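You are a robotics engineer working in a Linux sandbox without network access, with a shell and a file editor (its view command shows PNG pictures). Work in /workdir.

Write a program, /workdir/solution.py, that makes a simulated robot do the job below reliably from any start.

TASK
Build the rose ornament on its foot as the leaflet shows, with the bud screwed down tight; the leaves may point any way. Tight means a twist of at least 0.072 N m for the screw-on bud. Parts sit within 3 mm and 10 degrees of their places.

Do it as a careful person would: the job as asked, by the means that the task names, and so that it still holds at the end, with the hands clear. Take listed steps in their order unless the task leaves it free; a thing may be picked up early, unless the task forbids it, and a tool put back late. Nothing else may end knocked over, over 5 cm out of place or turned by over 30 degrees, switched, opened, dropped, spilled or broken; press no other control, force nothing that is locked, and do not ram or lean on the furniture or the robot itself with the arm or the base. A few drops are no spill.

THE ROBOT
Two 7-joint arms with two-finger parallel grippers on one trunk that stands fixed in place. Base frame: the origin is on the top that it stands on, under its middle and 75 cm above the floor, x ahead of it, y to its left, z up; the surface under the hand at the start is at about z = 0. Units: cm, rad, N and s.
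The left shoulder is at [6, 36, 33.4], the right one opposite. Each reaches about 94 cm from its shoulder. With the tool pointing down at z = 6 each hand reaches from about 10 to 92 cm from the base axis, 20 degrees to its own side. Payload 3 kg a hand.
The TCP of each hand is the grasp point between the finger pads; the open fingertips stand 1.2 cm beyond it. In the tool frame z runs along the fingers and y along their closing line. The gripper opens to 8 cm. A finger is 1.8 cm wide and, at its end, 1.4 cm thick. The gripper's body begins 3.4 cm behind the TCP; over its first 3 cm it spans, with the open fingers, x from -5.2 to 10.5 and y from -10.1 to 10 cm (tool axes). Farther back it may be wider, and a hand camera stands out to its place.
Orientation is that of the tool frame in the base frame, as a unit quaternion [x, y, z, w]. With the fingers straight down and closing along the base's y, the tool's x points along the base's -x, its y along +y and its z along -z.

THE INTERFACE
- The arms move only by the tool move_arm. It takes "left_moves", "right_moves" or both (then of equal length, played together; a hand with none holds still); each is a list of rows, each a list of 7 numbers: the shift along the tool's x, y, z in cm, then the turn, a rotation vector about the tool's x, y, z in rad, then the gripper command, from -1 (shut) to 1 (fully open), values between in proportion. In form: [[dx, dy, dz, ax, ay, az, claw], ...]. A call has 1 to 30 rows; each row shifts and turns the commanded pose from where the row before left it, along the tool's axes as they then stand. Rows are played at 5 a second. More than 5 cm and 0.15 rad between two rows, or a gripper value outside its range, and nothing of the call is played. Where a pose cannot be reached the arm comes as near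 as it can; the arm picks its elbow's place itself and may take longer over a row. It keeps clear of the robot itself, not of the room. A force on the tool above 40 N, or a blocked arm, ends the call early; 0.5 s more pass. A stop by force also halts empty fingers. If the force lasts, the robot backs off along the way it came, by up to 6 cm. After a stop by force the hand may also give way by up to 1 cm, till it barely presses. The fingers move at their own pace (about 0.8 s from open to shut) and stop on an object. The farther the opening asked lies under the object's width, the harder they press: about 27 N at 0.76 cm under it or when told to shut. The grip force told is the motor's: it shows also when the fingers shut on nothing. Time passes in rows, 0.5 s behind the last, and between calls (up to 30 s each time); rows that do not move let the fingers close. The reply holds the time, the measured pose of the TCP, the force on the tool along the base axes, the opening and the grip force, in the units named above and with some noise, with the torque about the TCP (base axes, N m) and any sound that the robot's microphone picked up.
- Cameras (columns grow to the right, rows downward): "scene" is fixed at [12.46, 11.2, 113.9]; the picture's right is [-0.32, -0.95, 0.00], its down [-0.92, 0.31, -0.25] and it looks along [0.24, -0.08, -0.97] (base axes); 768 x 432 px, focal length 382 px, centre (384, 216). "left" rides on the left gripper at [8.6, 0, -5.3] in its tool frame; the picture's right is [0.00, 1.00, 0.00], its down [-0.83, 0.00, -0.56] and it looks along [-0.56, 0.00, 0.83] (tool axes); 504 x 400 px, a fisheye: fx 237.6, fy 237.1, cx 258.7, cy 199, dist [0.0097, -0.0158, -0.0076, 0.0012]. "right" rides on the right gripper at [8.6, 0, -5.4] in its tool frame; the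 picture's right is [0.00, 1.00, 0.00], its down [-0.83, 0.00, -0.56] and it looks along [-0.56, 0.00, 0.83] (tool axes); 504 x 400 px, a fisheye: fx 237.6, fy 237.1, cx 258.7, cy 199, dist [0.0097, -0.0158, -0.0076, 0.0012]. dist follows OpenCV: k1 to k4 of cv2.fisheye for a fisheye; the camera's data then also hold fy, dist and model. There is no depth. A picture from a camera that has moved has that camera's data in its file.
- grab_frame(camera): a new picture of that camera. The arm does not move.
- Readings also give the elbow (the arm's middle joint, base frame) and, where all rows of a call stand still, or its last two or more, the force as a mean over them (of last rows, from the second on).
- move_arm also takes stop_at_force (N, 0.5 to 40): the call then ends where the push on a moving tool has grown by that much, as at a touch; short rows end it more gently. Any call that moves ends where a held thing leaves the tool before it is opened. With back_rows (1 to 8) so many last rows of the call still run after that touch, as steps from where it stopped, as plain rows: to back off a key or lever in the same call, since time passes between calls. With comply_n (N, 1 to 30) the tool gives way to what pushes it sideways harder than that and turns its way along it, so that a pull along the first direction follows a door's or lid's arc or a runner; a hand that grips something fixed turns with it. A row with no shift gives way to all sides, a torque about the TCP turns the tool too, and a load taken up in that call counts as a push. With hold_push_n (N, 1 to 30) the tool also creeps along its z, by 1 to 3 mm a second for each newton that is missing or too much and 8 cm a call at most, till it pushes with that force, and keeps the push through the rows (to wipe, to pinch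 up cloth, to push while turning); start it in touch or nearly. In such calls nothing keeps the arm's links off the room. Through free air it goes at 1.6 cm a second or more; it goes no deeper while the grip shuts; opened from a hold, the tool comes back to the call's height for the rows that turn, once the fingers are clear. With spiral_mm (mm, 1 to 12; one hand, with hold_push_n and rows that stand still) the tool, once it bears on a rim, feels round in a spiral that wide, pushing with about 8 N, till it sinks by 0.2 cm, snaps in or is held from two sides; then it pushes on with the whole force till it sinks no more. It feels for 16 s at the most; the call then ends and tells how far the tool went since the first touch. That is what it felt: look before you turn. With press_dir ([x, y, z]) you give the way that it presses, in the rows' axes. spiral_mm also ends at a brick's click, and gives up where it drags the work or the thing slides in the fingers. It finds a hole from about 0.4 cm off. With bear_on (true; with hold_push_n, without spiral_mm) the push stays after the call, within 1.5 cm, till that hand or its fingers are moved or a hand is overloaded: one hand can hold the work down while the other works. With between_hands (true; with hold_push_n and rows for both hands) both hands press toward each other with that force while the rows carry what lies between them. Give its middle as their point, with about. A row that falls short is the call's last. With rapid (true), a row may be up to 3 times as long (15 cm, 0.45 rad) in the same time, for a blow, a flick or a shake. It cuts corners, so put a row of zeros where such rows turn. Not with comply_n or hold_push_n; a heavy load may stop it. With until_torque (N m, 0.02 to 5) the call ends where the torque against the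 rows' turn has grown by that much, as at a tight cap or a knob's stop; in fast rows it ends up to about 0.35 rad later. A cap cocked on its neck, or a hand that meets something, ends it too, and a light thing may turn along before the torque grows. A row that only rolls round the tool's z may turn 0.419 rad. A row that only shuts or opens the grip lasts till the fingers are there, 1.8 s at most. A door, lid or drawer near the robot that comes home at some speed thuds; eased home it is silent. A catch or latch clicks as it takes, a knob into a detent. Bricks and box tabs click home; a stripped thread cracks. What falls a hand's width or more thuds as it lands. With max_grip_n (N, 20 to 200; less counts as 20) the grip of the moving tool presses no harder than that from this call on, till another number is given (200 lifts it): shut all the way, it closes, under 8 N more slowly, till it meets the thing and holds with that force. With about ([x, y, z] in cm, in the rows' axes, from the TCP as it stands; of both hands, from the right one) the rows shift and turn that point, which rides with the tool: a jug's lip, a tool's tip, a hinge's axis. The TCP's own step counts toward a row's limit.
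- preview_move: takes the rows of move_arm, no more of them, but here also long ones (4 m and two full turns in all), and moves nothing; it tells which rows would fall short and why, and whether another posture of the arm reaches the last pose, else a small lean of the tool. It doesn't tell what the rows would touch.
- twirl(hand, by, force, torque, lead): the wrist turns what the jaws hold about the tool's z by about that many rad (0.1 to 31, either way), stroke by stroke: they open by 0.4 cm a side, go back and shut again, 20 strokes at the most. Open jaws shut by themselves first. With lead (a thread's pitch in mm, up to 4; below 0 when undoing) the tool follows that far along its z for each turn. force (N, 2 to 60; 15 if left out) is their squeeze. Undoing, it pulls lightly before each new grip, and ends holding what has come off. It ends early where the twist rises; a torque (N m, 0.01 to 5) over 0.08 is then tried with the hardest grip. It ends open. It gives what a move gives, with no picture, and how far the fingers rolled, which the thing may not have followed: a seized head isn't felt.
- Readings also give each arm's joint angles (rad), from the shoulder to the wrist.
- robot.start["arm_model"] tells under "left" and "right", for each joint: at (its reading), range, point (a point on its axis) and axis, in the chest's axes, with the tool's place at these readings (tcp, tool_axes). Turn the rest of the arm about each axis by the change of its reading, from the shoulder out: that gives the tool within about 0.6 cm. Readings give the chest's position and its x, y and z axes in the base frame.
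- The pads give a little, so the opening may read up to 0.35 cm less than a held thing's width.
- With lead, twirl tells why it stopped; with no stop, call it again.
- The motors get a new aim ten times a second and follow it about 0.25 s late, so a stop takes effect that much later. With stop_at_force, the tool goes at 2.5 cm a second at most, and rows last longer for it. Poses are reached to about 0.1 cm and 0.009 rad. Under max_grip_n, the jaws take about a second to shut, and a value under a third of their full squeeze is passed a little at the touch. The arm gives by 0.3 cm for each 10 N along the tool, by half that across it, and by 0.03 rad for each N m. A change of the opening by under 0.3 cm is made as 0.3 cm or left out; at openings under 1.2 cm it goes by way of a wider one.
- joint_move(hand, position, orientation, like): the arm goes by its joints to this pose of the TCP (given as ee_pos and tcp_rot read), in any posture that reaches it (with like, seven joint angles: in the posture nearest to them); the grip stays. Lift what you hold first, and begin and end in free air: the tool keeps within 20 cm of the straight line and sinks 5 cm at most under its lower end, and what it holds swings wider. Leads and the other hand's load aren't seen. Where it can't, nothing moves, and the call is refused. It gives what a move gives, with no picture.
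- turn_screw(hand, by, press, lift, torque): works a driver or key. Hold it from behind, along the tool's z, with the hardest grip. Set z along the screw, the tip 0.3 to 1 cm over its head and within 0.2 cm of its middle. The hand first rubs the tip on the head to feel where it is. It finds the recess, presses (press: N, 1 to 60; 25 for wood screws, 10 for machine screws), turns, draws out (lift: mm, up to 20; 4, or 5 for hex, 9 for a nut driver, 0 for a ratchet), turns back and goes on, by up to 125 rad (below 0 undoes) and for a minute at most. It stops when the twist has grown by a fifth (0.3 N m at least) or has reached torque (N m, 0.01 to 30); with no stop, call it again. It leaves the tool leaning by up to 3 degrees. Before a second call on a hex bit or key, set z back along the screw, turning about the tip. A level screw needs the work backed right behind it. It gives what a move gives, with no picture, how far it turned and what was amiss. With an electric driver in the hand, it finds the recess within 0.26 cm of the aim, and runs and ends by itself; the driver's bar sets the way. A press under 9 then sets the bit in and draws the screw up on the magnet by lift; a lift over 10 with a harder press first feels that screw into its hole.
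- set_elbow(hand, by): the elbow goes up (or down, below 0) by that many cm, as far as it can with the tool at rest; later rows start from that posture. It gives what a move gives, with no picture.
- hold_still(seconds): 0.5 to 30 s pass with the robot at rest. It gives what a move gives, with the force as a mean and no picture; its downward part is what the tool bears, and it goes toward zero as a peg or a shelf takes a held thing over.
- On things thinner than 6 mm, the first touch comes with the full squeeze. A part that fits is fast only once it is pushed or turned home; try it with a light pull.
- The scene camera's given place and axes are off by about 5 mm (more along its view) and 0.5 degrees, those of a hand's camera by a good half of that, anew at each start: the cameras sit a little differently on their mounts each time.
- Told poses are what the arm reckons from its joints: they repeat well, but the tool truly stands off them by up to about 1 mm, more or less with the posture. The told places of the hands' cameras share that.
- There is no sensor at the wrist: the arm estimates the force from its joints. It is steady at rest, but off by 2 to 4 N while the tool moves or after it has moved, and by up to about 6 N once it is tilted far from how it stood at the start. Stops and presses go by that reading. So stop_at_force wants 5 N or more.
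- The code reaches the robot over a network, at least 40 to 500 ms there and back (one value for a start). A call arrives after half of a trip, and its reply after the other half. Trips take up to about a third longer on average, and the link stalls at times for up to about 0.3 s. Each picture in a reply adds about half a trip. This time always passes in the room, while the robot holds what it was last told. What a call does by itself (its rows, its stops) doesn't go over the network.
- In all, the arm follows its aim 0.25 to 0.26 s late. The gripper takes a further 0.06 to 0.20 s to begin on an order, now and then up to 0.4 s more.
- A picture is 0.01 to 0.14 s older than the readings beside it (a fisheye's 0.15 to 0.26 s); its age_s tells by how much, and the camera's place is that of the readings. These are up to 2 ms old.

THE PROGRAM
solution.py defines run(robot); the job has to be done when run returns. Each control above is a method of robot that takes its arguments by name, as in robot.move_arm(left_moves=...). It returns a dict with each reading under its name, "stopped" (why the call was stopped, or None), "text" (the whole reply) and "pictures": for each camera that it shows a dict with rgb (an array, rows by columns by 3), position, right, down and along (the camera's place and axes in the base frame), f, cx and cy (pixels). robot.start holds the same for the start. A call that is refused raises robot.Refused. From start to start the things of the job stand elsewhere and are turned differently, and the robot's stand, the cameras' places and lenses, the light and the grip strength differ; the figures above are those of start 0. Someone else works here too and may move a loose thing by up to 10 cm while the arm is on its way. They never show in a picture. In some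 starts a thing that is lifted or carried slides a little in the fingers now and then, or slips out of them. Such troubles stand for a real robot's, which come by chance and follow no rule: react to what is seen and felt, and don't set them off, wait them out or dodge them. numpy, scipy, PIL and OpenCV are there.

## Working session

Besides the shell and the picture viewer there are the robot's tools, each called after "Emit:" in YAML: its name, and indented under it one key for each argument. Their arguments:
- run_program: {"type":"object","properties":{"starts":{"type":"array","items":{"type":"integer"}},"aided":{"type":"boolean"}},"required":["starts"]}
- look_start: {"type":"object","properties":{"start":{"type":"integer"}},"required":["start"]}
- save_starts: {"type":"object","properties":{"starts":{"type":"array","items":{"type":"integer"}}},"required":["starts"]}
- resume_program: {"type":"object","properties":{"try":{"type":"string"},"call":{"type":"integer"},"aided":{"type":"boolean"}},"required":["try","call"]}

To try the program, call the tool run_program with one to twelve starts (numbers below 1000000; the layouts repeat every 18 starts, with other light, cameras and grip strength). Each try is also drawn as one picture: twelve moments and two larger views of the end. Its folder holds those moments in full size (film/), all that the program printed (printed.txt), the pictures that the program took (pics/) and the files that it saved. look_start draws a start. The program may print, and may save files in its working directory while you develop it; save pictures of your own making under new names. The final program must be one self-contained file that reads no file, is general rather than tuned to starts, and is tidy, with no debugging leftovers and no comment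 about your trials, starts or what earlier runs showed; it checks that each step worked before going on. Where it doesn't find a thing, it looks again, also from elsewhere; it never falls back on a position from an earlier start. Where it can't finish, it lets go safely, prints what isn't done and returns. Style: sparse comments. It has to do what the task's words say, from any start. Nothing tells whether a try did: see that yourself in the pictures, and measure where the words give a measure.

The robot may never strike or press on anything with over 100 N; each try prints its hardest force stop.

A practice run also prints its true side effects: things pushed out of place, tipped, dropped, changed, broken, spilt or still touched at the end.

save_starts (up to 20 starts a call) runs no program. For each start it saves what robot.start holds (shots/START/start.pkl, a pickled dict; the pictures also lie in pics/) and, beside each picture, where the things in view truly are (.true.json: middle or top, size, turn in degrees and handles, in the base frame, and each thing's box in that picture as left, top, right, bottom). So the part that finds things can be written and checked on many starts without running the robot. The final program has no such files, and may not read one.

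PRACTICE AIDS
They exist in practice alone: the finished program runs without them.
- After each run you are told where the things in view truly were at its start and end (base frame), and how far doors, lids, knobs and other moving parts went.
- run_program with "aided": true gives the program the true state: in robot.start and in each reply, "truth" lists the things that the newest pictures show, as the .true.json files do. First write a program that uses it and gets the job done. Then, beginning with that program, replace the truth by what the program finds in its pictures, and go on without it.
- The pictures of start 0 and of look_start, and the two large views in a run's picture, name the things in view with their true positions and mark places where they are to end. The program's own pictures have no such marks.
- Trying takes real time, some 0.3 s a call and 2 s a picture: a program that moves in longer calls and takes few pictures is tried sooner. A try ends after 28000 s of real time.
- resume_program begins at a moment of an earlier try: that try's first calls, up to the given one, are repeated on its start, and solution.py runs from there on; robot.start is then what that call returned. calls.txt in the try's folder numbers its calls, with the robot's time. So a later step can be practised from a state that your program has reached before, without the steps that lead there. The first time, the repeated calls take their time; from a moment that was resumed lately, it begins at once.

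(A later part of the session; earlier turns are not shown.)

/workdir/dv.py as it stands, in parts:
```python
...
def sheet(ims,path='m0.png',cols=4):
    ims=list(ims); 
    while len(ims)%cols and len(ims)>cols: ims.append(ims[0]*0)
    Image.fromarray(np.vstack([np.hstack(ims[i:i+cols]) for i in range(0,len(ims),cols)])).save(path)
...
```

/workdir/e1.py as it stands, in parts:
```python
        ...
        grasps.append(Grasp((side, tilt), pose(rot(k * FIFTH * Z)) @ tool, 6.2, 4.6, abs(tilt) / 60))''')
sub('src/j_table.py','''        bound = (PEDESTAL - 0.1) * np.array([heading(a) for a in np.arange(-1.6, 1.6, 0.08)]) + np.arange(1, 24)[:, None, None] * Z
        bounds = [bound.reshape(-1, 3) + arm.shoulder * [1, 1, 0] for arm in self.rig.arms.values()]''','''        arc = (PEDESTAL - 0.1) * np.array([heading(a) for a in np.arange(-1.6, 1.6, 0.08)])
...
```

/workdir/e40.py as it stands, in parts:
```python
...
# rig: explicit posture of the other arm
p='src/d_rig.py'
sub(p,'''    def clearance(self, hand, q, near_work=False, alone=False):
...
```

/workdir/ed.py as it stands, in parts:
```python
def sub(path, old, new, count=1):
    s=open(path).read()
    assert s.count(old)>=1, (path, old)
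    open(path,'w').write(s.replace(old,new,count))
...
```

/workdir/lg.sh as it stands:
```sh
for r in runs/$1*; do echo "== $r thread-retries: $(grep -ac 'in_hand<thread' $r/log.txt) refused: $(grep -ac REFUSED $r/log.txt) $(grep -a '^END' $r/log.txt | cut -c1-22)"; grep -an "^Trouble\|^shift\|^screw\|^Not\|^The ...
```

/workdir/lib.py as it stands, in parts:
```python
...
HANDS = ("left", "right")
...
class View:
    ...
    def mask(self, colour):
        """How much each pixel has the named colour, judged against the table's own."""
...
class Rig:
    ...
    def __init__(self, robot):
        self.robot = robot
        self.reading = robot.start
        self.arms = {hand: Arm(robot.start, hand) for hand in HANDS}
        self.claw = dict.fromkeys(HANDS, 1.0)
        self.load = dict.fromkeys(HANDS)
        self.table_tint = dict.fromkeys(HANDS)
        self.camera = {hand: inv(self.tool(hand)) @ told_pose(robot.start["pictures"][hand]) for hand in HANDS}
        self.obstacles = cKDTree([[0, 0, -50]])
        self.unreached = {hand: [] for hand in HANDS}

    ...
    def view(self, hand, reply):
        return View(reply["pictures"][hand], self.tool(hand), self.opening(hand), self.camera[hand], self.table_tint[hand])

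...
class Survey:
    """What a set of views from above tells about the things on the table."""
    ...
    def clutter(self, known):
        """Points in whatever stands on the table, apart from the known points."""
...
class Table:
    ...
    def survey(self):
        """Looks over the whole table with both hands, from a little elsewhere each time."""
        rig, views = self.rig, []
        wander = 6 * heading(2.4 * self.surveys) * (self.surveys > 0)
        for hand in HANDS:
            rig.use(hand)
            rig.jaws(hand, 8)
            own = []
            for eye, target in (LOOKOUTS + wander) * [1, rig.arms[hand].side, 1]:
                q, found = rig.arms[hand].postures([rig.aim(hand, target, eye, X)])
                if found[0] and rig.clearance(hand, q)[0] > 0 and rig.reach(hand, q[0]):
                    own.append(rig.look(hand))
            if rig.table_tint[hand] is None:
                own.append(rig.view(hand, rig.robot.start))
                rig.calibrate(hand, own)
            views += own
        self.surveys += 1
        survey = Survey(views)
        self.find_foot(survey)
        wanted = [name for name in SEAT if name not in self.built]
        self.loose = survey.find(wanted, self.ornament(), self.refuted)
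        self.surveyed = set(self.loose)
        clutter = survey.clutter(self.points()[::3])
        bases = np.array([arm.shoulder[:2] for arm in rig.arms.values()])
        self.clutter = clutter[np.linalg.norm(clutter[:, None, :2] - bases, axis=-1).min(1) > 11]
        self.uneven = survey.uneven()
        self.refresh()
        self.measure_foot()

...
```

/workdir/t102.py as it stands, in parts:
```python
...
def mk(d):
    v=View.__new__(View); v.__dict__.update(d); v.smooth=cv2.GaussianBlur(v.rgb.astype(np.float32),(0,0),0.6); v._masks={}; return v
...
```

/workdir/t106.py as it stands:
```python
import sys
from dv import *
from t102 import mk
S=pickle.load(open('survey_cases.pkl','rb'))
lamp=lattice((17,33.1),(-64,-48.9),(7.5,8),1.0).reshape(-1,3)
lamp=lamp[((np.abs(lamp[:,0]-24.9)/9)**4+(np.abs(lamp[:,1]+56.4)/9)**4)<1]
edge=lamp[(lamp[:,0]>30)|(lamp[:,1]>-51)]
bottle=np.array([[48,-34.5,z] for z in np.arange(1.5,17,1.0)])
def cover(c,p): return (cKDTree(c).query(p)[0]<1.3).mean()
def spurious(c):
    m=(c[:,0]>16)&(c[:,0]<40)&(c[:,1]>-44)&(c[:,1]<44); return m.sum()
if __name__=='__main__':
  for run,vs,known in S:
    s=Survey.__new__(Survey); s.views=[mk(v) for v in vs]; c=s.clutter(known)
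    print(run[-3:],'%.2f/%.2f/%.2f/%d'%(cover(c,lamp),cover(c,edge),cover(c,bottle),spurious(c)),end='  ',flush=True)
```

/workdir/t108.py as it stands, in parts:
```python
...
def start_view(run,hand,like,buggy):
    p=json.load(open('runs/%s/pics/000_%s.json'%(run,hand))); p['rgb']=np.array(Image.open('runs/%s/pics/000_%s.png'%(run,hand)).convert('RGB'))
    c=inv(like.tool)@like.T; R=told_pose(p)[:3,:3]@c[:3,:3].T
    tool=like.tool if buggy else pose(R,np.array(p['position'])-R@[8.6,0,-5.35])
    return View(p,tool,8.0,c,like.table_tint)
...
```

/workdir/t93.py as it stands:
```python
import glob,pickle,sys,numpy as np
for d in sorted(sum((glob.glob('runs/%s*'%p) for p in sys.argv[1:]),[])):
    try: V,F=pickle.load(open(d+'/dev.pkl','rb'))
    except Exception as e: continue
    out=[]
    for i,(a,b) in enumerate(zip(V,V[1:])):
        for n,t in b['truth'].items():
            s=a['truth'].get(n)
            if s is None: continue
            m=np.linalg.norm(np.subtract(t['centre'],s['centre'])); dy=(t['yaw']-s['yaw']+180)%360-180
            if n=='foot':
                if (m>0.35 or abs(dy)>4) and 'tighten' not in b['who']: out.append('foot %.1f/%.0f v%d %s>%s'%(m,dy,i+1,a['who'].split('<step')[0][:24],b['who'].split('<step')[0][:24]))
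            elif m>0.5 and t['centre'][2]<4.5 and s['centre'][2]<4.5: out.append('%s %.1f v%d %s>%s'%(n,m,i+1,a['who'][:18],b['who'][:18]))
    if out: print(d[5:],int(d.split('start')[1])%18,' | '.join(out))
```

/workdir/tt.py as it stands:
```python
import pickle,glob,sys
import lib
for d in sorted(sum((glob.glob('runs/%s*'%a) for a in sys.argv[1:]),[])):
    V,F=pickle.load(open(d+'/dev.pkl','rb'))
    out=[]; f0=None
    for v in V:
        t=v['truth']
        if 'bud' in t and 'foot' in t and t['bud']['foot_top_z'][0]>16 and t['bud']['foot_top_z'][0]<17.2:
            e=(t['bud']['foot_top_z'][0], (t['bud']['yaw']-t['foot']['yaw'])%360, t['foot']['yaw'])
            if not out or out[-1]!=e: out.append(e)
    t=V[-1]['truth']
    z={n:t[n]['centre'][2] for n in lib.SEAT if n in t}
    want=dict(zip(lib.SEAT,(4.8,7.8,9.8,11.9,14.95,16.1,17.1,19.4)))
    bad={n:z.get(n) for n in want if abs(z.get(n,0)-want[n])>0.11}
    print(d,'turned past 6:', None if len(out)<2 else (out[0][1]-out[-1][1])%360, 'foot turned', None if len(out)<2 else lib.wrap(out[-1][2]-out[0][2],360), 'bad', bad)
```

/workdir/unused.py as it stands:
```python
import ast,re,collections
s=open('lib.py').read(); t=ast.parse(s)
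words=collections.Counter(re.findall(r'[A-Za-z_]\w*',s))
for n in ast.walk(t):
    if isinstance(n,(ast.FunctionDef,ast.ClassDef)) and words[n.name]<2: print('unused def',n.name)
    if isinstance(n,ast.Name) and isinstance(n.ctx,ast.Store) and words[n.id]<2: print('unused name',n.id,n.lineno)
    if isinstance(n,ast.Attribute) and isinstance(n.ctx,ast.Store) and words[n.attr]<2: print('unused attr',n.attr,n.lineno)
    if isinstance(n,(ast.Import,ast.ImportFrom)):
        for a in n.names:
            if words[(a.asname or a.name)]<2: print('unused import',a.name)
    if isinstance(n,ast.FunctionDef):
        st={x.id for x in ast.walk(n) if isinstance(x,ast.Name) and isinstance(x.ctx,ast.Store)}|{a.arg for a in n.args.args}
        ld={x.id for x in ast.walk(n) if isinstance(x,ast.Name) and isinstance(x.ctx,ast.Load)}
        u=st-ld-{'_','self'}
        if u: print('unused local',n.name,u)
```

```bash
cd /workdir; cat t108_?.txt
```

```text
174 1.00/1.00/1.00/1.00/52/344  | 0.88/0.56/1.00/1.00/21/205  | 1.00/1.00/1.00/1.00/63/307 
176 1.00/1.00/1.00/1.00/49/362  | 0.96/0.86/1.00/1.00/31/236  | 1.00/1.00/1.00/1.00/54/329 
178 1.00/1.00/1.00/1.00/53/359  | 0.95/0.82/1.00/0.62/8/249  | 1.00/1.00/1.00/1.00/60/334 
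180 1.00/1.00/1.00/1.00/59/364  | 0.71/0.41/1.00/1.00/26/246  | 1.00/1.00/1.00/1.00/65/328 
174 1.00/1.00/1.00/1.00/47/342  | 0.88/0.59/1.00/1.00/21/202  | 1.00/1.00/1.00/1.00/57/307 
177 1.00/1.00/1.00/1.00/21/363  | 0.67/0.34/1.00/0.50/4/286 ['short s'] | 1.00/1.00/1.00/1.00/22/342 
179 1.00/1.00/1.00/1.00/52/392  | 1.00/1.00/1.00/0.54/34/199  | 1.00/1.00/1.00/1.00/65/348 
184 1.00/1.00/1.00/1.00/52/397  | 0.88/0.89/1.00/0.38/14/257  | 1.00/1.00/1.00/1.00/53/369 
199 1.00/1.00/1.00/1.00/37/367  | 1.00/1.00/1.00/0.77/18/169  | 1.00/1.00/1.00/1.00/46/320 
201 1.00/1.00/1.00/1.00/35/353  | 0.69/0.73/0.88/1.00/10/217  | 1.00/1.00/1.00/1.00/35/316 
203 1.00/1.00/1.00/1.00/34/359  | 0.69/0.37/1.00/0.92/7/211  | 1.00/1.00/1.00/1.00/28/326 
205 1.00/1.00/1.00/1.00/53/364 ['short s'] | 0.64/0.42/0.88/1.00/27/228 ['short s'] | 1.00/1.00/1.00/1.00/51/323 ['short s']
208 1.00/1.00/1.00/1.00/35/354  | 0.95/0.82/1.00/1.00/29/238 ['long sl'] | 1.00/1.00/1.00/1.00/40/299 
213 1.00/1.00/1.00/1.00/23/367  | 0.90/0.71/1.00/0.73/21/155  | 1.00/1.00/1.00/1.00/31/313 
201 1.00/1.00/1.00/1.00/29/355  | 0.70/0.73/0.88/1.00/11/219  | 1.00/1.00/1.00/1.00/29/318 
217 1.00/1.00/1.00/1.00/31/349  | 0.87/0.73/1.00/0.54/20/280  | 1.00/1.00/1.00/1.00/44/316 
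226 1.00/1.00/1.00/0.08/41/371  | 0.87/0.63/1.00/0.00/11/215  | 1.00/1.00/1.00/0.08/41/312 
231 1.00/1.00/1.00/1.00/31/352  | 0.92/0.77/1.00/0.00/21/232 ['short s'] | 1.00/1.00/1.00/1.00/39/310 
175 1.00/1.00/1.00/1.00/33/354  | 0.61/0.37/1.00/1.00/10/236 ['short s'] | 1.00/1.00/1.00/1.00/33/317 
177 1.00/1.00/1.00/1.00/33/375  | 0.66/0.34/1.00/0.77/8/293  | 1.00/1.00/1.00/1.00/33/350 
179 1.00/1.00/1.00/1.00/48/385  | 1.00/1.00/1.00/0.54/33/196  | 1.00/1.00/1.00/1.00/63/345 
183 1.00/1.00/1.00/0.08/38/359  | 0.75/0.59/1.00/0.00/20/227  | 1.00/1.00/1.00/0.08/37/324 
176 1.00/1.00/1.00/1.00/45/361  | 0.96/0.85/1.00/1.00/33/237  | 1.00/1.00/1.00/1.00/48/328 
178 1.00/1.00/1.00/1.00/47/361  | 0.95/0.84/1.00/0.62/4/249  | 1.00/1.00/1.00/1.00/59/333 
180 1.00/1.00/1.00/1.00/59/374  | 0.71/0.41/1.00/1.00/23/253  | 1.00/1.00/1.00/1.00/66/332 
185 1.00/1.00/1.00/1.00/27/357  | 0.57/0.36/1.00/0.00/9/259  | 1.00/1.00/1.00/1.00/29/312 
200 1.00/1.00/1.00/1.00/42/367  | 0.75/0.48/1.00/0.58/27/258  | 1.00/1.00/1.00/1.00/48/323 
202 1.00/1.00/1.00/1.00/49/357  | 0.77/0.41/1.00/0.00/9/245 ['long sl'] | 1.00/1.00/1.00/1.00/35/327 
204 1.00/1.00/1.00/1.00/26/348  | 0.96/0.84/1.00/1.00/18/202  | 1.00/1.00/1.00/1.00/29/319 
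206 1.00/1.00/1.00/1.00/61/366  | 0.88/0.66/1.00/0.46/15/202 ['long sl'] | 1.00/1.00/1.00/1.00/68/325 
211 1.00/1.00/1.00/1.00/20/357  | 0.68/0.84/1.00/1.00/12/230 ['short s'] | 1.00/1.00/1.00/1.00/20/308 
215 1.00/1.00/1.00/1.00/42/367  | 0.83/0.47/1.00/1.00/27/239  | 1.00/1.00/1.00/1.00/47/335 
203 1.00/1.00/1.00/1.00/29/360  | 0.69/0.36/1.00/0.81/10/213  | 1.00/1.00/1.00/1.00/24/327 
220 1.00/1.00/1.00/1.00/60/378  | 0.61/0.33/1.00/0.69/40/268  | 1.00/1.00/1.00/1.00/59/343 
229 1.00/1.00/1.00/1.00/57/351  | 0.80/0.68/0.75/0.38/35/224  | 1.00/1.00/1.00/1.00/57/312 
233 1.00/1.00/1.00/1.00/29/381  | 0.96/0.92/1.00/0.92/9/251  | 1.00/1.00/1.00/1.00/22/360 
```

```bash
cd /workdir; export OMP_NUM_THREADS=1; cat > t109.py <<'E'
import sys,json
from dv import *
from t102 import mk
from t106 import S
exec(open('t108.py').read().split("house=")[1].split("k=int")[0].split('\n',1)[1])
ims=[]
for name in ('054_start226','049_start183','054_start220'):
    run,vs,known=[s for s in S if s[0].endswith(name[-3:])][0]
    base=[mk(v) for v in vs]; views=base+[start_view(run,h,base[i],False) for h,i in (('left',3),('right',7))]
    s=Survey.__new__(Survey); s.views=views; c=s.clutter(known)
    im=np.full((400,504,3),255,np.uint8)
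    for p in c[np.argsort(c[:,2])]: cv2.circle(im,(int((-10-p[1])*7),int((68-p[0])*7)),4,(int(220-p[2]*6.5),)*3,-1)
    cv2.circle(im,(int(50.7*7),int((68-50.9)*7)),5,(255,0,0),-1)
    v=base[7]; o=v.rgb.copy(); grey=np.log(v.smooth.sum(-1)+60); plain=cv2.morphologyEx(grey,cv2.MORPH_GRADIENT,np.ones((3,3)))<0.15
    tb=cv2.erode((plain&(v.mask('wood')>0.5)).astype(np.float32),np.ones((5,5))); o[tb>0]=o[tb>0]*[0.5,0.5,1.0]+[0,0,60]
    v=views[9]; o2=v.rgb.copy(); grey=np.log(v.smooth.sum(-1)+60); plain=cv2.morphologyEx(grey,cv2.MORPH_GRADIENT,np.ones((3,3)))<0.15
    tb=cv2.erode((plain&(v.mask('wood')>0.5)).astype(np.float32),np.ones((5,5))); o2[tb>0]=o2[tb>0]*[0.5,0.5,1.0]+[0,0,60]
    v=base[6]; o3=v.rgb.copy(); grey=np.log(v.smooth.sum(-1)+60); plain=cv2.morphologyEx(grey,cv2.MORPH_GRADIENT,np.ones((3,3)))<0.15
    tb=cv2.erode((plain&(v.mask('wood')>0.5)).astype(np.float32),np.ones((5,5))); o3[tb>0]=o3[tb>0]*[0.5,0.5,1.0]+[0,0,60]
    ims+=[im,o,o3]
sheet(ims[:6],cols=3)
E
python3 t109.py
```

```text
(no output)
```

View /workdir/m0.png

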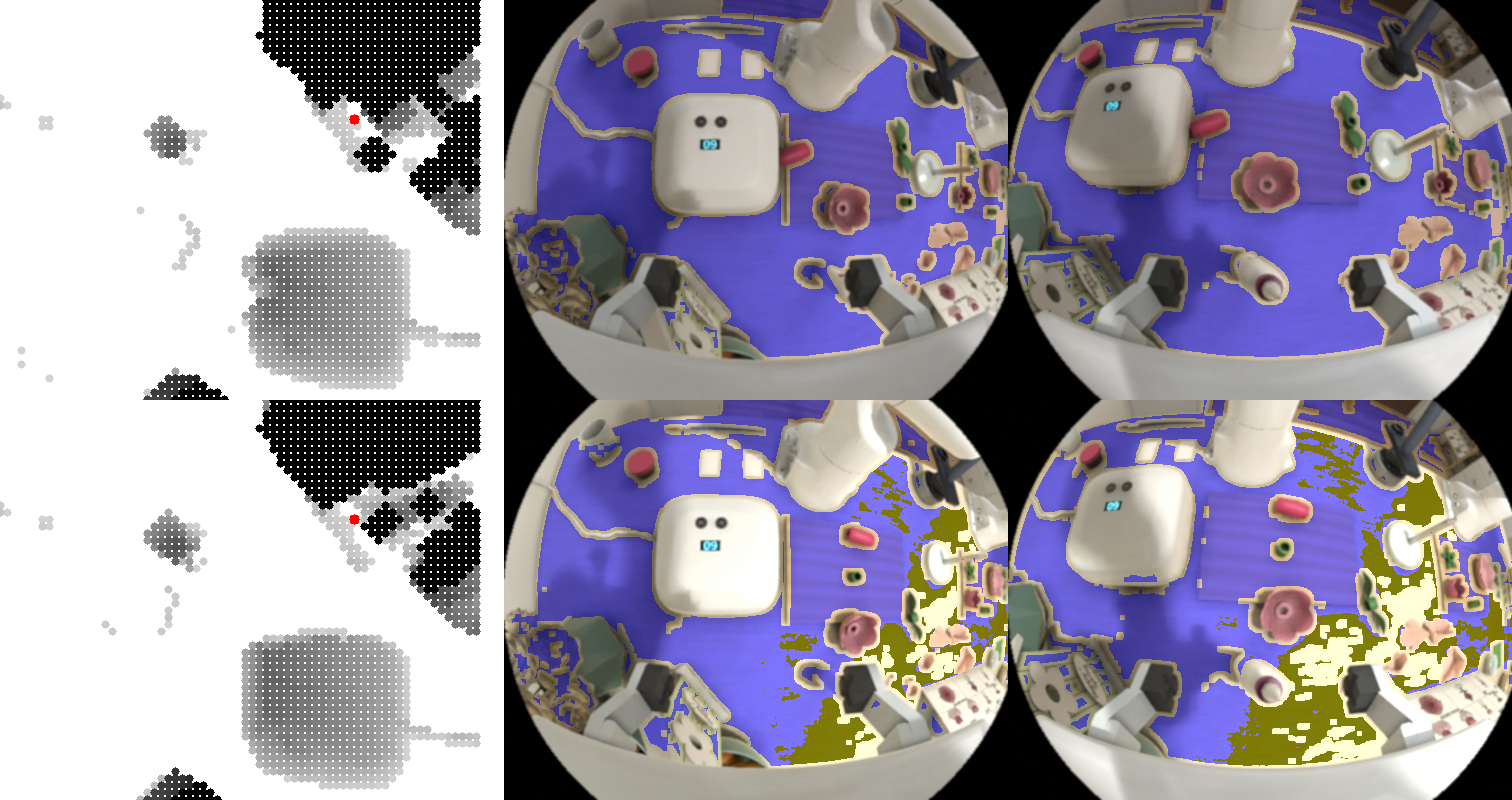

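```bash
cd /workdir; python3 - <<'E'
from ed import *
sub('src/d_rig.py','''        self.obstacles = cKDTree([[0, 0, -50]])
''','''        self.first_view = {hand: self.view(hand, robot.start) for hand in HANDS}
        self.obstacles = cKDTree([[0, 0, -50]])
''')
sub('src/j_table.py','own.append(rig.view(hand, rig.robot.start))','own.append(rig.first_view[hand])')
E
./mk.sh; python3 unused.py; cat lib.py x_dev.py > solution.py; python3 -c "import solution"
```

```text
(no output)
```

Emit:
run_program:
  starts: [235,247,249,244,251,238,239,237,234,236]
  aided: true

```text
start 235: the program ran to its end; ended at 1175 s after 527 calls; force stops 0; side effects: none; picture: runs/055_start235/film.png
truly, at the start (base frame, cm): ornament foot middle [23.7, -1.8, 8.7], turned -3.0 degrees; long stem sleeve middle [19.1, 26.2, 2.9], turned -174.0 degrees; leaf collar middle [21.0, -31.9, 1.9], turned -81.0 degrees; short stem sleeve middle [18.9, -43.3, 2.2], turned -10.0 degrees; sepal star middle [21.1, 13.6, 1.7], turned -59.0 degrees; large petal cup middle [30.9, 34.0, 3.2], turned -125.0 degrees; medium petal cup middle [35.5, -36.1, 3.1], turned 170.0 degrees; small petal cup middle [33.4, 12.5, 2.9], turned 130.0 degrees; screw-on bud middle [27.3, -16.6, 2.5], turned -75.0 degrees; glue nozzle middle [48.0, -34.5, 16.9], turned to 120.0 degrees (shut 0.0, open 120.0); glue bottle collar middle [48.0, -34.5, 15.0], turned -128.0 degrees; bird house ornament middle [50.9, -60.7, 13.8], turned -144.0 degrees; oval sign middle [50.0, -59.5, 9.1], turned -144.0 degrees; orange middle [64.7, -52.6, 10.6], turned -41.0 degrees; glue bottle middle [48.0, -34.5, 7.8], turned -128.0 degrees; orange middle [67.4, -59.1, 16.4], turned -90.0 degrees
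truly, at the end (base frame, cm): ornament foot middle [23.6, -1.9, 8.7], turned -9.0 degrees; long stem sleeve middle [23.6, -1.9, 4.8], turned -165.0 degrees; leaf collar middle [23.6, -1.9, 7.8], turned -92.0 degrees; short stem sleeve middle [23.6, -1.9, 9.8], turned -107.0 degrees; sepal star middle [23.5, -2.3, 11.9], turned -11.0 degrees; large petal cup middle [23.4, -1.8, 15.0], turned 60.0 degrees; medium petal cup middle [23.7, -2.0, 16.1], turned 60.0 degrees; small petal cup middle [23.6, -2.0, 17.1], turned 131.0 degrees; screw-on bud middle [23.6, -1.9, 19.4], turned -54.0 degrees
truly, parts that move: glue nozzle turns from 0 (shut) to 120 (open) degrees: 120 at the start, 120 to 120 on the way, 120 at the end; thirty second key slides from 0 (shut) to 2 (open) mm: -0 at the start, -0 to -0 on the way, -0 at the end; sixty second key slides from 0 (shut) to 2 (open) mm: -0 at the start, -0 to -0 on the way, -0 at the end

start 247: the program ran to its end; ended at 1462 s after 734 calls; force stops 0; side effects: none; picture: runs/055_start247/film.png
truly, at the start (base frame, cm): ornament foot middle [29.5, 2.2, 8.7], turned -112.0 degrees; long stem sleeve middle [34.1, 29.1, 2.9], turned -64.0 degrees; leaf collar middle [20.9, -26.7, 1.9], turned 0.0 degrees; short stem sleeve middle [22.6, -42.9, 2.2], turned -35.0 degrees; sepal star middle [22.7, 19.4, 1.7], turned -84.0 degrees; large petal cup middle [32.7, 39.1, 3.2], turned 72.0 degrees; medium petal cup middle [25.2, -14.4, 3.1], turned -79.0 degrees; small petal cup middle [35.7, 18.9, 2.9], turned -68.0 degrees; screw-on bud middle [44.3, -15.1, 1.6], turned -169.0 degrees; glue nozzle middle [48.0, -34.5, 16.9], turned to 120.0 degrees (shut 0.0, open 120.0); leaflet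 middle [66.8, 18.0, 13.3], turned -90.0 degrees; glue bottle collar middle [48.0, -34.5, 15.0], turned -128.0 degrees; glue bottle middle [48.0, -34.5, 7.8], turned -128.0 degrees; flattened three-petal cone middle [50.9, 18.6, 1.2], its own corners [[50.1, 20.8, 0.1], [47.4, 15.8, 0.0], [56.0, 14.2, 0.5], [50.5, 20.8, 0.3]], 62% lying open; narrow two-petal cone middle [57.2, -6.8, 0.7], its own corners [[54.7, -7.4, 1.5], [54.6, -7.5, 0.9], [57.1, -9.5, 1.1], [58.5, -5.5, 0.4]], 100% lying open; wide two-petal cone middle [49.6, -3.6, 1.1], its own corners [[46.6, -2.8, 2.3], [48.6, -6.3, 0.1], [49.7, -7.0, 1.5], [51.4, -2.1, 0.4]], 47% lying open
truly, at the end (base frame, cm): ornament foot middle [29.5, 2.6, 8.7], turned -119.0 degrees; long stem sleeve middle [29.5, 2.6, 4.8], turned 142.0 degrees; leaf collar middle [29.5, 2.7, 7.8], turned -31.0 degrees; short stem sleeve middle [29.5, 2.7, 9.8], turned -31.0 degrees; sepal star middle [29.6, 3.0, 11.9], turned 166.0 degrees; large petal cup middle [29.3, 2.6, 15.0], turned 94.0 degrees; medium petal cup middle [29.3, 2.7, 16.1], turned -121.0 degrees; small petal cup middle [29.6, 2.7, 17.1], turned -121.0 degrees; screw-on bud middle [29.5, 2.6, 19.4], turned -95.0 degrees
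truly, parts that move: glue nozzle turns from 0 (shut) to 120 (open) degrees: 120 at the start, 120 to 120 on the way, 120 at the end; thirty second key slides from 0 (shut) to 2 (open) mm: -0 at the start, -0 to -0 on the way, -0 at the end; sixty second key slides from 0 (shut) to 2 (open) mm: -0 at the start, -0 to -0 on the way, -0 at the end

start 249: the program ran to its end; ended at 1349 s after 631 calls; force stops 0; side effects: none; picture: runs/055_start249/film.png
truly, at the start (base frame, cm): ornament foot middle [28.4, -4.8, 8.7], turned -104.0 degrees; long stem sleeve middle [37.1, 24.0, 2.9], turned 139.0 degrees; leaf collar middle [19.6, -22.8, 1.9], turned -86.0 degrees; short stem sleeve middle [23.8, -40.6, 2.2], turned 17.0 degrees; sepal star middle [21.4, 23.3, 1.7], turned 173.0 degrees; large petal cup middle [25.1, 38.0, 3.2], turned -133.0 degrees; medium petal cup middle [30.5, -29.9, 3.1], turned -16.0 degrees; small petal cup middle [34.9, 16.0, 2.9], turned 62.0 degrees; screw-on bud middle [37.7, -37.9, 1.8], turned 67.0 degrees; bird house ornament middle [50.9, -60.7, 13.8], turned -144.0 degrees; glue nozzle middle [48.0, -34.5, 16.9], turned to 120.0 degrees (shut 0.0, open 120.0); oval sign middle [50.0, -59.5, 9.1], turned -144.0 degrees; glue bottle collar middle [48.0, -34.5, 15.0], turned -128.0 degrees; nail lamp middle [24.9, -56.4, 5.0], turned -90.0 degrees; thirty second key middle [20.7, -55.9, 9.9], slid to -0.0 (shut 0.0, open 0.2); sixty second key middle [20.7, -58.9, 9.9], slid to -0.0 (shut 0.0, open 0.2)
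truly, at the end (base frame, cm): ornament foot middle [28.8, -4.4, 8.7], turned -114.0 degrees; long stem sleeve middle [28.8, -4.4, 4.8], turned 107.0 degrees; leaf collar middle [28.8, -4.4, 7.8], turned 115.0 degrees; short stem sleeve middle [28.8, -4.4, 9.8], turned -21.0 degrees; sepal star middle [28.8, -4.0, 11.9], turned 173.0 degrees; large petal cup middle [28.6, -4.5, 15.0], turned 101.0 degrees; medium petal cup middle [28.7, -4.4, 16.1], turned -115.0 degrees; small petal cup middle [28.7, -4.4, 17.1], turned 29.0 degrees; screw-on bud middle [28.8, -4.4, 19.4], turned 4.0 degrees
truly, parts that move: glue nozzle turns from 0 (shut) to 120 (open) degrees: 120 at the start, 120 to 120 on the way, 120 at the end; thirty second key slides from 0 (shut) to 2 (open) mm: -0 at the start, -0 to -0 on the way, -0 at the end; sixty second key slides from 0 (shut) to 2 (open) mm: -0 at the start, -0 to -0 on the way, -0 at the end

start 244: the program ran to its end; ended at 1301 s after 589 calls; force stops 0; side effects: none; picture: runs/055_start244/film.png
truly, at the start (base frame, cm): ornament foot middle [25.5, -4.0, 8.7], turned 10.0 degrees; long stem sleeve middle [37.0, 37.3, 2.9], turned -107.0 degrees; leaf collar middle [19.9, -14.6, 1.9], turned 7.0 degrees; short stem sleeve middle [32.9, -14.1, 2.2], turned 95.0 degrees; sepal star middle [19.0, 22.8, 1.7], turned 160.0 degrees; large petal cup middle [25.2, 37.3, 3.2], turned -84.0 degrees; medium petal cup middle [34.0, -31.9, 3.1], turned -142.0 degrees; small petal cup middle [31.3, 12.3, 2.4], turned 72.0 degrees; screw-on bud middle [23.9, -42.4, 2.5], turned 13.0 degrees; glue nozzle middle [48.0, -34.5, 16.9], turned to 120.0 degrees (shut 0.0, open 120.0); glue bottle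 collar middle [48.0, -34.5, 15.0], turned -128.0 degrees; thirty second key middle [20.7, -55.9, 9.9], slid to -0.0 (shut 0.0, open 0.2); sixty second key middle [20.7, -58.9, 9.9], slid to -0.0 (shut 0.0, open 0.2); leaflet middle [66.6, 18.0, 13.3], turned -90.0 degrees; nail lamp middle [24.9, -56.4, 5.0], turned -90.0 degrees; wide two-petal cone middle [49.6, -3.6, 1.1], its own corners [[46.6, -2.8, 2.3], [48.6, -6.3, 0.1], [49.7, -7.0, 1.5], [51.4, -2.1, 0.4]], 47% lying open
truly, at the end (base frame, cm): ornament foot middle [25.8, -3.6, 8.7], turned 2.0 degrees; long stem sleeve middle [25.9, -3.6, 4.8], turned -112.0 degrees; leaf collar middle [25.9, -3.5, 7.8], turned -16.0 degrees; short stem sleeve middle [25.9, -3.6, 9.8], turned 76.0 degrees; sepal star middle [25.6, -3.3, 11.9], turned -143.0 degrees; large petal cup middle [26.0, -3.7, 15.0], turned -144.0 degrees; medium petal cup middle [26.0, -3.6, 16.1], turned 73.0 degrees; small petal cup middle [25.8, -3.6, 17.1], turned 72.0 degrees; screw-on bud middle [25.8, -3.6, 19.4], turned 57.0 degrees
truly, parts that move: glue nozzle turns from 0 (shut) to 120 (open) degrees: 120 at the start, 120 to 120 on the way, 120 at the end; thirty second key slides from 0 (shut) to 2 (open) mm: -0 at the start, -0 to -0 on the way, -0 at the end; sixty second key slides from 0 (shut) to 2 (open) mm: -0 at the start, -0 to -0 on the way, -0 at the end

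start 251: the program ran to its end; ended at 1018 s after 440 calls; force stops 0; side effects: none; picture: runs/055_start251/film.png
truly, at the start (base frame, cm): ornament foot middle [30.0, -2.6, 8.7], turned -144.0 degrees; long stem sleeve middle [18.7, 39.2, 2.9], turned 140.0 degrees; leaf collar middle [22.2, -22.3, 1.9], turned -95.0 degrees; short stem sleeve middle [32.4, -11.5, 1.1], turned 4.0 degrees; large petal cup middle [38.8, 37.5, 2.7], turned -88.0 degrees; medium petal cup middle [34.1, -36.5, 3.1], turned -65.0 degrees; small petal cup middle [30.2, 16.8, 2.9], turned 174.0 degrees; screw-on bud middle [23.9, -37.3, 2.5], turned 179.0 degrees; bird house ornament middle [50.9, -60.7, 13.8], turned -144.0 degrees; oval sign middle [50.0, -59.5, 9.1], turned -144.0 degrees; glue nozzle middle [48.0, -34.5, 16.9], turned to 120.0 degrees (shut 0.0, open 120.0); glue bottle collar middle [48.0, -34.5, 15.0], turned -128.0 degrees; orange middle [67.4, -59.1, 16.4], turned -90.0 degrees; rose bouquet middle [42.7, -81.1, 14.5], turned -90.0 degrees; orange middle [64.7, -52.6, 10.6], turned -41.0 degrees; nail lamp middle [24.9, -56.4, 5.0], turned -90.0 degrees
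truly, at the end (base frame, cm): ornament foot middle [30.1, -2.3, 8.7], turned -153.0 degrees; long stem sleeve middle [30.1, -2.3, 4.8], turned -175.0 degrees; leaf collar middle [30.2, -2.3, 7.8], turned -133.0 degrees; short stem sleeve middle [30.2, -2.3, 9.8], turned 159.0 degrees; sepal star middle [29.8, -2.3, 11.9], turned -82.0 degrees; large petal cup middle [30.0, -2.5, 15.0], turned 133.0 degrees; medium petal cup middle [30.0, -2.3, 16.1], turned -83.0 degrees; small petal cup middle [30.2, -2.3, 17.1], turned -155.0 degrees; screw-on bud middle [30.1, -2.3, 19.4], turned -53.0 degrees
truly, parts that move: glue nozzle turns from 0 (shut) to 120 (open) degrees: 120 at the start, 120 to 120 on the way, 120 at the end; thirty second key slides from 0 (shut) to 2 (open) mm: -0 at the start, -0 to -0 on the way, -0 at the end; sixty second key slides from 0 (shut) to 2 (open) mm: -0 at the start, -0 to -0 on the way, -0 at the end; pink gift box left front ear turns from 90 (shut) to 0 (open) degrees: -0 at the start, -0 to -0 on the way, -0 at the end; pink gift box left lid wing turns from 90 (shut) to 0 (open) degrees: 0 at the start, 0 to 0 on the way, 0 at the end; pink gift box left back ear turns from 90 (shut) to 0 (open) degrees: 0 at the start, 0 to 0 on the way, 0 at the end; pink gift box left side turns from 90 (shut) to 0 (open) degrees: 0 at the start, 0 to 0 on the way, 0 at the end

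start 238: the program ran to its end; ended at 1617 s after 679 calls; force stops 0; side effects: none; picture: runs/055_start238/film.png
truly, at the start (base frame, cm): ornament foot middle [29.3, 1.2, 8.7], turned -164.0 degrees; long stem sleeve middle [24.0, 40.9, 2.9], turned 23.0 degrees; leaf collar middle [21.9, -16.0, 1.9], turned 110.0 degrees; short stem sleeve middle [39.1, -23.8, 1.1], turned 81.0 degrees; sepal star middle [22.4, 19.2, 1.7], turned -85.0 degrees; large petal cup middle [34.8, 38.4, 3.2], turned -154.0 degrees; medium petal cup middle [31.2, -31.8, 3.1], turned -162.0 degrees; small petal cup middle [35.5, 19.4, 2.9], turned 116.0 degrees; screw-on bud middle [34.1, -14.3, 2.5], turned 114.0 degrees; glue nozzle middle [48.0, -34.5, 16.9], turned to 120.0 degrees (shut 0.0, open 120.0); glue bottle collar middle [48.0, -34.5, 15.0], turned -128.0 degrees; leaflet middle [66.8, 18.0, 13.3], turned -90.0 degrees; glue bottle middle [48.0, -34.5, 7.8], turned -128.0 degrees; bird house ornament middle [50.9, -60.7, 13.8], turned -144.0 degrees; orange middle [64.6, -52.6, 10.6], turned -41.0 degrees; orange middle [67.4, -59.1, 16.4], turned -90.0 degrees
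truly, at the end (base frame, cm): ornament foot middle [29.4, 0.8, 8.7], turned -172.0 degrees; long stem sleeve middle [29.4, 0.9, 4.8], turned -80.0 degrees; leaf collar middle [29.4, 0.8, 7.8], turned -132.0 degrees; short stem sleeve middle [29.3, 0.8, 9.8], turned -15.0 degrees; sepal star middle [29.3, 1.2, 11.9], turned -174.0 degrees; large petal cup middle [29.5, 1.1, 15.0], turned -30.0 degrees; medium petal cup middle [29.5, 0.9, 16.1], turned 114.0 degrees; small petal cup middle [29.3, 0.9, 17.1], turned -31.0 degrees; screw-on bud middle [29.4, 0.8, 19.4], turned 47.0 degrees
truly, parts that move: glue nozzle turns from 0 (shut) to 120 (open) degrees: 120 at the start, 120 to 120 on the way, 120 at the end; thirty second key slides from 0 (shut) to 2 (open) mm: -0 at the start, -0 to -0 on the way, -0 at the end; sixty second key slides from 0 (shut) to 2 (open) mm: -0 at the start, -0 to -0 on the way, -0 at the end

start 239: the program ran to its end; ended at 1051 s after 487 calls; force stops 0; side effects: none; picture: runs/055_start239/film.png
truly, at the start (base frame, cm): ornament foot middle [25.4, -0.6, 8.7], turned 10.0 degrees; long stem sleeve middle [18.1, 38.9, 2.9], turned -67.0 degrees; leaf collar middle [18.0, -22.2, 1.9], turned 8.0 degrees; short stem sleeve middle [21.4, -33.1, 2.2], turned 31.0 degrees; sepal star middle [35.5, 22.8, 1.7], turned 108.0 degrees; large petal cup middle [32.9, 37.7, 3.2], turned -71.0 degrees; medium petal cup middle [34.9, -33.2, 3.1], turned -147.0 degrees; small petal cup middle [35.1, 11.9, 2.4], turned 101.0 degrees; screw-on bud middle [32.3, -10.4, 1.6], turned 126.0 degrees; glue nozzle middle [48.0, -34.5, 16.9], turned to 120.0 degrees (shut 0.0, open 120.0); glue bottle collar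 middle [48.0, -34.5, 15.0], turned -128.0 degrees; glue bottle middle [48.0, -34.5, 7.8], turned -128.0 degrees; leaflet middle [66.8, 18.0, 13.3], turned -90.0 degrees; narrow two-petal cone middle [57.2, -6.8, 0.7], its own corners [[54.7, -7.4, 1.5], [54.6, -7.5, 0.9], [57.1, -9.5, 1.1], [58.5, -5.5, 0.4]], 100% lying open; wide two-petal cone middle [49.6, -3.6, 1.1], its own corners [[46.6, -2.8, 2.3], [48.6, -6.3, 0.1], [49.7, -7.0, 1.5], [51.4, -2.1, 0.4]], 47% lying open; one-petal cone middle [54.1, -10.0, 0.6], its own corners [[52.4, -8.9, 1.3], [52.3, -11.1, 1.1], [55.7, -10.3, 0.2], [55.7, -9.9, 0.2]], 84% lying open
truly, at the end (base frame, cm): ornament foot middle [25.8, -0.8, 8.7], turned 3.0 degrees; long stem sleeve middle [25.9, -0.8, 4.8], turned 143.0 degrees; leaf collar middle [25.8, -0.8, 7.8], turned 39.0 degrees; large petal cup middle [26.0, -0.7, 15.0], turned -70.0 degrees; medium petal cup middle [25.7, -0.7, 16.1], turned -142.0 degrees; small petal cup middle [25.7, -0.9, 17.1], turned 73.0 degrees; screw-on bud middle [25.8, -0.8, 19.4], turned -57.0 degrees
truly, parts that move: glue nozzle turns from 0 (shut) to 120 (open) degrees: 120 at the start, 120 to 120 on the way, 120 at the end; thirty second key slides from 0 (shut) to 2 (open) mm: -0 at the start, -0 to -0 on the way, -0 at the end; sixty second key slides from 0 (shut) to 2 (open) mm: -0 at the start, -0 to -0 on the way, -0 at the end

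start 237: the program ran to its end; ended at 1015 s after 470 calls; force stops 0; side effects: none; picture: runs/055_start237/film.png
truly, at the start (base frame, cm): ornament foot middle [21.9, 1.0, 8.7], turned -95.0 degrees; long stem sleeve middle [35.6, 28.8, 2.9], turned 136.0 degrees; leaf collar middle [36.4, -11.0, 1.4], turned 20.0 degrees; short stem sleeve middle [27.4, -29.4, 2.2], turned -84.0 degrees; sepal star middle [22.5, 18.9, 1.7], turned -80.0 degrees; large petal cup middle [25.5, 39.5, 3.2], turned 7.0 degrees; medium petal cup middle [38.6, -29.1, 2.6], turned 86.0 degrees; small petal cup middle [31.9, 17.8, 2.9], turned 67.0 degrees; screw-on bud middle [19.0, -27.6, 2.5], turned -14.0 degrees; glue nozzle middle [48.0, -34.5, 16.9], turned to 120.0 degrees (shut 0.0, open 120.0); glue bottle collar middle [48.0, -34.5, 15.0], turned -128.0 degrees; orange middle [64.7, -52.6, 10.6], turned -41.0 degrees; glue bottle middle [48.0, -34.5, 7.8], turned -128.0 degrees; bird house ornament middle [50.9, -60.7, 13.8], turned -144.0 degrees; orange middle [67.4, -59.1, 16.4], turned -90.0 degrees; oval sign middle [50.0, -59.5, 9.1], turned -144.0 degrees
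truly, at the end (base frame, cm): ornament foot middle [21.6, 1.5, 8.7], turned -106.0 degrees; long stem sleeve middle [21.6, 1.5, 4.8], turned 160.0 degrees; leaf collar middle [21.6, 1.5, 7.8], turned 21.0 degrees; short stem sleeve middle [21.6, 1.6, 9.8], turned 75.0 degrees; sepal star middle [21.9, 1.7, 11.9], turned 109.0 degrees; large petal cup middle [21.7, 1.7, 15.0], turned -35.0 degrees; medium petal cup middle [21.7, 1.4, 16.1], turned 36.0 degrees; small petal cup middle [21.6, 1.5, 17.1], turned 108.0 degrees; screw-on bud middle [21.6, 1.5, 19.4], turned 17.0 degrees
truly, parts that move: glue nozzle turns from 0 (shut) to 120 (open) degrees: 120 at the start, 120 to 120 on the way, 120 at the end; thirty second key slides from 0 (shut) to 2 (open) mm: -0 at the start, -0 to -0 on the way, -0 at the end; sixty second key slides from 0 (shut) to 2 (open) mm: -0 at the start, -0 to -0 on the way, -0 at the end

start 234: the program ran to its end; ended at 1381 s after 607 calls; force stops 0; side effects: none; picture: runs/055_start234/film.png
truly, at the start (base frame, cm): ornament foot middle [21.7, -1.9, 8.7], turned 71.0 degrees; long stem sleeve middle [20.1, 24.6, 2.9], turned -90.0 degrees; leaf collar middle [35.8, -14.5, 1.9], turned 7.0 degrees; short stem sleeve middle [31.0, -22.7, 2.2], turned -177.0 degrees; sepal star middle [22.1, 13.6, 1.7], turned -12.0 degrees; large petal cup middle [35.8, 38.7, 3.2], turned -127.0 degrees; medium petal cup middle [35.7, -36.6, 3.1], turned -112.0 degrees; small petal cup middle [33.4, 17.1, 2.9], turned -123.0 degrees; screw-on bud middle [21.5, -15.2, 2.5], turned 1.0 degrees; glue nozzle middle [48.0, -34.5, 16.9], turned to 120.0 degrees (shut 0.0, open 120.0); glue bottle collar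 middle [48.0, -34.5, 15.0], turned -128.0 degrees; bird house ornament middle [50.9, -60.7, 13.8], turned -144.0 degrees; oval sign middle [50.0, -59.5, 9.1], turned -144.0 degrees; orange middle [67.4, -59.1, 16.4], turned -90.0 degrees; orange middle [64.6, -52.6, 10.6], turned -41.0 degrees; glue bottle middle [48.0, -34.5, 7.8], turned -128.0 degrees
truly, at the end (base frame, cm): ornament foot middle [13.0, -4.5, 8.7], turned 66.0 degrees; long stem sleeve middle [13.0, -4.6, 4.8], turned -86.0 degrees; leaf collar middle [13.0, -4.5, 7.8], turned 35.0 degrees; short stem sleeve middle [13.0, -4.5, 9.8], turned 168.0 degrees; sepal star middle [13.0, -4.9, 11.9], turned -7.0 degrees; large petal cup middle [12.8, -4.5, 15.0], turned 65.0 degrees; medium petal cup middle [13.1, -4.4, 16.1], turned 137.0 degrees; small petal cup middle [13.0, -4.6, 17.1], turned 136.0 degrees; screw-on bud middle [13.0, -4.5, 19.4], turned -20.0 degrees
truly, parts that move: glue nozzle turns from 0 (shut) to 120 (open) degrees: 120 at the start, 120 to 120 on the way, 120 at the end; thirty second key slides from 0 (shut) to 2 (open) mm: -0 at the start, -0 to -0 on the way, -0 at the end; sixty second key slides from 0 (shut) to 2 (open) mm: -0 at the start, -0 to -0 on the way, -0 at the end

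start 236: the program ran to its end; ended at 1100 s after 474 calls; force stops 0; side effects: none; picture: runs/055_start236/film.png
truly, at the start (base frame, cm): ornament foot middle [21.6, 0.0, 8.7], turned -44.0 degrees; long stem sleeve middle [23.8, 32.7, 2.9], turned 138.0 degrees; leaf collar middle [25.6, -20.4, 1.9], turned 2.0 degrees; short stem sleeve middle [25.1, -29.6, 2.2], turned -90.0 degrees; large petal cup middle [35.2, 37.0, 3.2], turned -22.0 degrees; medium petal cup middle [35.4, -37.4, 3.1], turned -163.0 degrees; small petal cup middle [38.3, 20.7, 2.4], turned -105.0 degrees; screw-on bud middle [27.2, -12.5, 2.0], turned 42.0 degrees; glue nozzle middle [48.0, -34.5, 16.9], turned to 120.0 degrees (shut 0.0, open 120.0); glue bottle collar middle [48.0, -34.5, 15.0], turned -128.0 degrees; glue bottle middle [48.0, -34.5, 7.8], turned -128.0 degrees; orange middle [64.7, -52.6, 10.6], turned -41.0 degrees; bird house ornament middle [50.9, -60.7, 13.8], turned -144.0 degrees; orange middle [67.4, -59.1, 16.4], turned -90.0 degrees; oval sign middle [50.0, -59.5, 9.1], turned -144.0 degrees; orange middle [63.7, -61.6, 10.0], turned 25.0 degrees
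truly, at the end (base frame, cm): ornament foot middle [21.9, 0.7, 8.7], turned -56.0 degrees; long stem sleeve middle [21.8, 0.7, 4.8], turned 141.0 degrees; leaf collar middle [21.8, 0.7, 7.8], turned 101.0 degrees; short stem sleeve middle [21.8, 0.7, 9.8], turned -129.0 degrees; sepal star middle [22.2, 0.7, 11.9], turned 86.0 degrees; large petal cup middle [21.8, 0.5, 15.0], turned 158.0 degrees; medium petal cup middle [21.9, 0.5, 16.1], turned 14.0 degrees; small petal cup middle [21.8, 0.6, 17.1], turned 86.0 degrees; screw-on bud middle [21.9, 0.7, 19.4], turned 29.0 degrees
truly, parts that move: glue nozzle turns from 0 (shut) to 120 (open) degrees: 120 at the start, 120 to 120 on the way, 120 at the end; thirty second key slides from 0 (shut) to 2 (open) mm: -0 at the start, -0 to -0 on the way, -0 at the end; sixty second key slides from 0 (shut) to 2 (open) mm: -0 at the start, -0 to -0 on the way, -0 at the end; pink gift box left side turns from 90 (shut) to 0 (open) degrees: 0 at the start, 0 to 0 on the way, 0 at the end
```

```bash
cd /workdir; ./lg.sh 055 | cut -c1-200; python3 tt.py 055; python3 t93.py 055 | cut -c1-220
```

```text
== runs/055_start234 thread-retries: 0 refused: 0 END t=1381 cpu 210 {'f
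6:Trouble: the foot is not where it was seen
15:shift ['bud']  t=0 call 101 cpu 38
180:shift ['bud']  t=0 call 450 cpu 140
203:screw []  t=0 call 521 cpu 183
238:The rose is built and its bud is tight.
== runs/055_start235 thread-retries: 0 refused: 0 END t=1175 cpu 205 {'f
7:shift ['bud']  t=0 call 54 cpu 22
60:shift ['short sleeve']  t=0 call 205 cpu 69
151:screw []  t=0 call 434 cpu 173
186:The rose is built and its bud is tight.
== runs/055_start236 thread-retries: 0 refused: 0 END t=1100 cpu 121 {'f
7:shift ['bud']  t=0 call 54 cpu 21
20:  call 107 move_arm play<jaws<let_go<put_on [21.77 -0.02 14.26] w3.81  ['heard: thud']
130:screw []  t=0 call 379 cpu 87
165:The rose is built and its bud is tight.
== runs/055_start237 thread-retries: 0 refused: 0 END t=1015 cpu 127 {'f
124:screw []  t=0 call 339 cpu 79
169:The rose is built and its bud is tight.
== runs/055_start238 thread-retries: 0 refused: 0 END t=1617 cpu 293 {'f
8:shift ['bud']  t=0 call 54 cpu 24
106:Trouble: the small cup has been moved
177:  call 353 joint_move swing<reach<travel<put_on [33.86 22.9  18.9 ] w0.0 stopped (right hand): the held thing left the tool; the command
178:Trouble: the right arm was stopped: stopped (right hand): the held thing left the tool; the commanded pose is now the measured one
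326:shift ['bud']  t=0 call 500 cpu 216
350:screw []  t=0 call 571 cpu 254
390:The rose is built and its bud is tight.
== runs/055_start239 thread-retries: 0 refused: 0 END t=1051 cpu 309 {'f
8:shift ['bud']  t=0 call 51 cpu 23
17:shift ['long sleeve']  t=0 call 84 cpu 41
135:screw []  t=0 call 393 cpu 277
170:The rose is built and its bud is tight.
== runs/055_start244 thread-retries: 0 refused: 0 END t=1301 cpu 273 {'f
160:shift ['bud']  t=0 call 356 cpu 102
166:Trouble: the bud does not sit in the hand as it should
227:shift ['bud']  t=0 call 429 cpu 199
254:screw []  t=0 call 510 cpu 247
285:The rose is built and its bud is tight.
== runs/055_start247 thread-retries: 0 refused: 0 END t=1461 cpu 221 {'f
14:Trouble: the left hand did not get there: stopped in row 4 (left hand): the held thing left the tool; the commanded pose is now the measu
182:shift ['bud']  t=0 call 414 cpu 120
196:Trouble: the left hand did not get there: stopped in row 5 (left hand): the held thing left the tool; the commanded pose is now the meas
283:screw []  t=0 call 634 cpu 187
321:The rose is built and its bud is tight.
== runs/055_start249 thread-retries: 0 refused: 0 END t=1349 cpu 331 {'f
53:shift ['short sleeve']  t=0 call 179 cpu 56
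59:Trouble: the short sleeve has been moved
160:shift ['bud']  t=0 call 468 cpu 250
183:screw []  t=0 call 537 cpu 297
219:The rose is built and its bud is tight.
== runs/055_start251 thread-retries: 0 refused: 0 END t=1017 cpu 99 {'fo
123:screw []  t=0 call 360 cpu 70
154:The rose is built and its bud is tight.
runs/055_start234 turned past 6: 10.0 foot turned -8.0 bad {}
runs/055_start235 turned past 6: 46.0 foot turned -6.0 bad {}
runs/055_start236 turned past 6: 36.0 foot turned -12.0 bad {}
runs/055_start237 turned past 6: 45.0 foot turned -11.0 bad {}
runs/055_start238 turned past 6: 36.0 foot turned -8.0 bad {}
runs/055_start239 turned past 6: 42.0 foot turned -7.0 bad {}
runs/055_start244 turned past 6: 18.0 foot turned -8.0 bad {}
runs/055_start247 turned past 6: 40.0 foot turned -7.0 bad {}
runs/055_start249 turned past 6: 38.0 foot turned -10.0 bad {}
runs/055_start251 turned past 6: 21.0 foot turned -9.0 bad {}
055_start234 0 foot 9.4/3 v8 survey<locate<run>glance<measure_foot<surv
055_start235 1 short sleeve 8.7 v43 glance<inspect<add>glance<inspect<add
055_start238 4 small cup 7.0 v54 glance<inspect<add>grip<take<add
055_start239 5 leaf collar 0.6 v14 grip<take<shift>in_hand<take<shift | short sleeve 0.6 v14 grip<take<shift>in_hand<take<shift
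055_start247 13 bud 13.7 v86 grip<take<add>survey<locate<run
055_start249 15 short sleeve 9.3 v39 glance<inspect<add>grip<take<shift
055_start251 17 bud 1.5 v20 grip<take<add>in_hand<take<add
```

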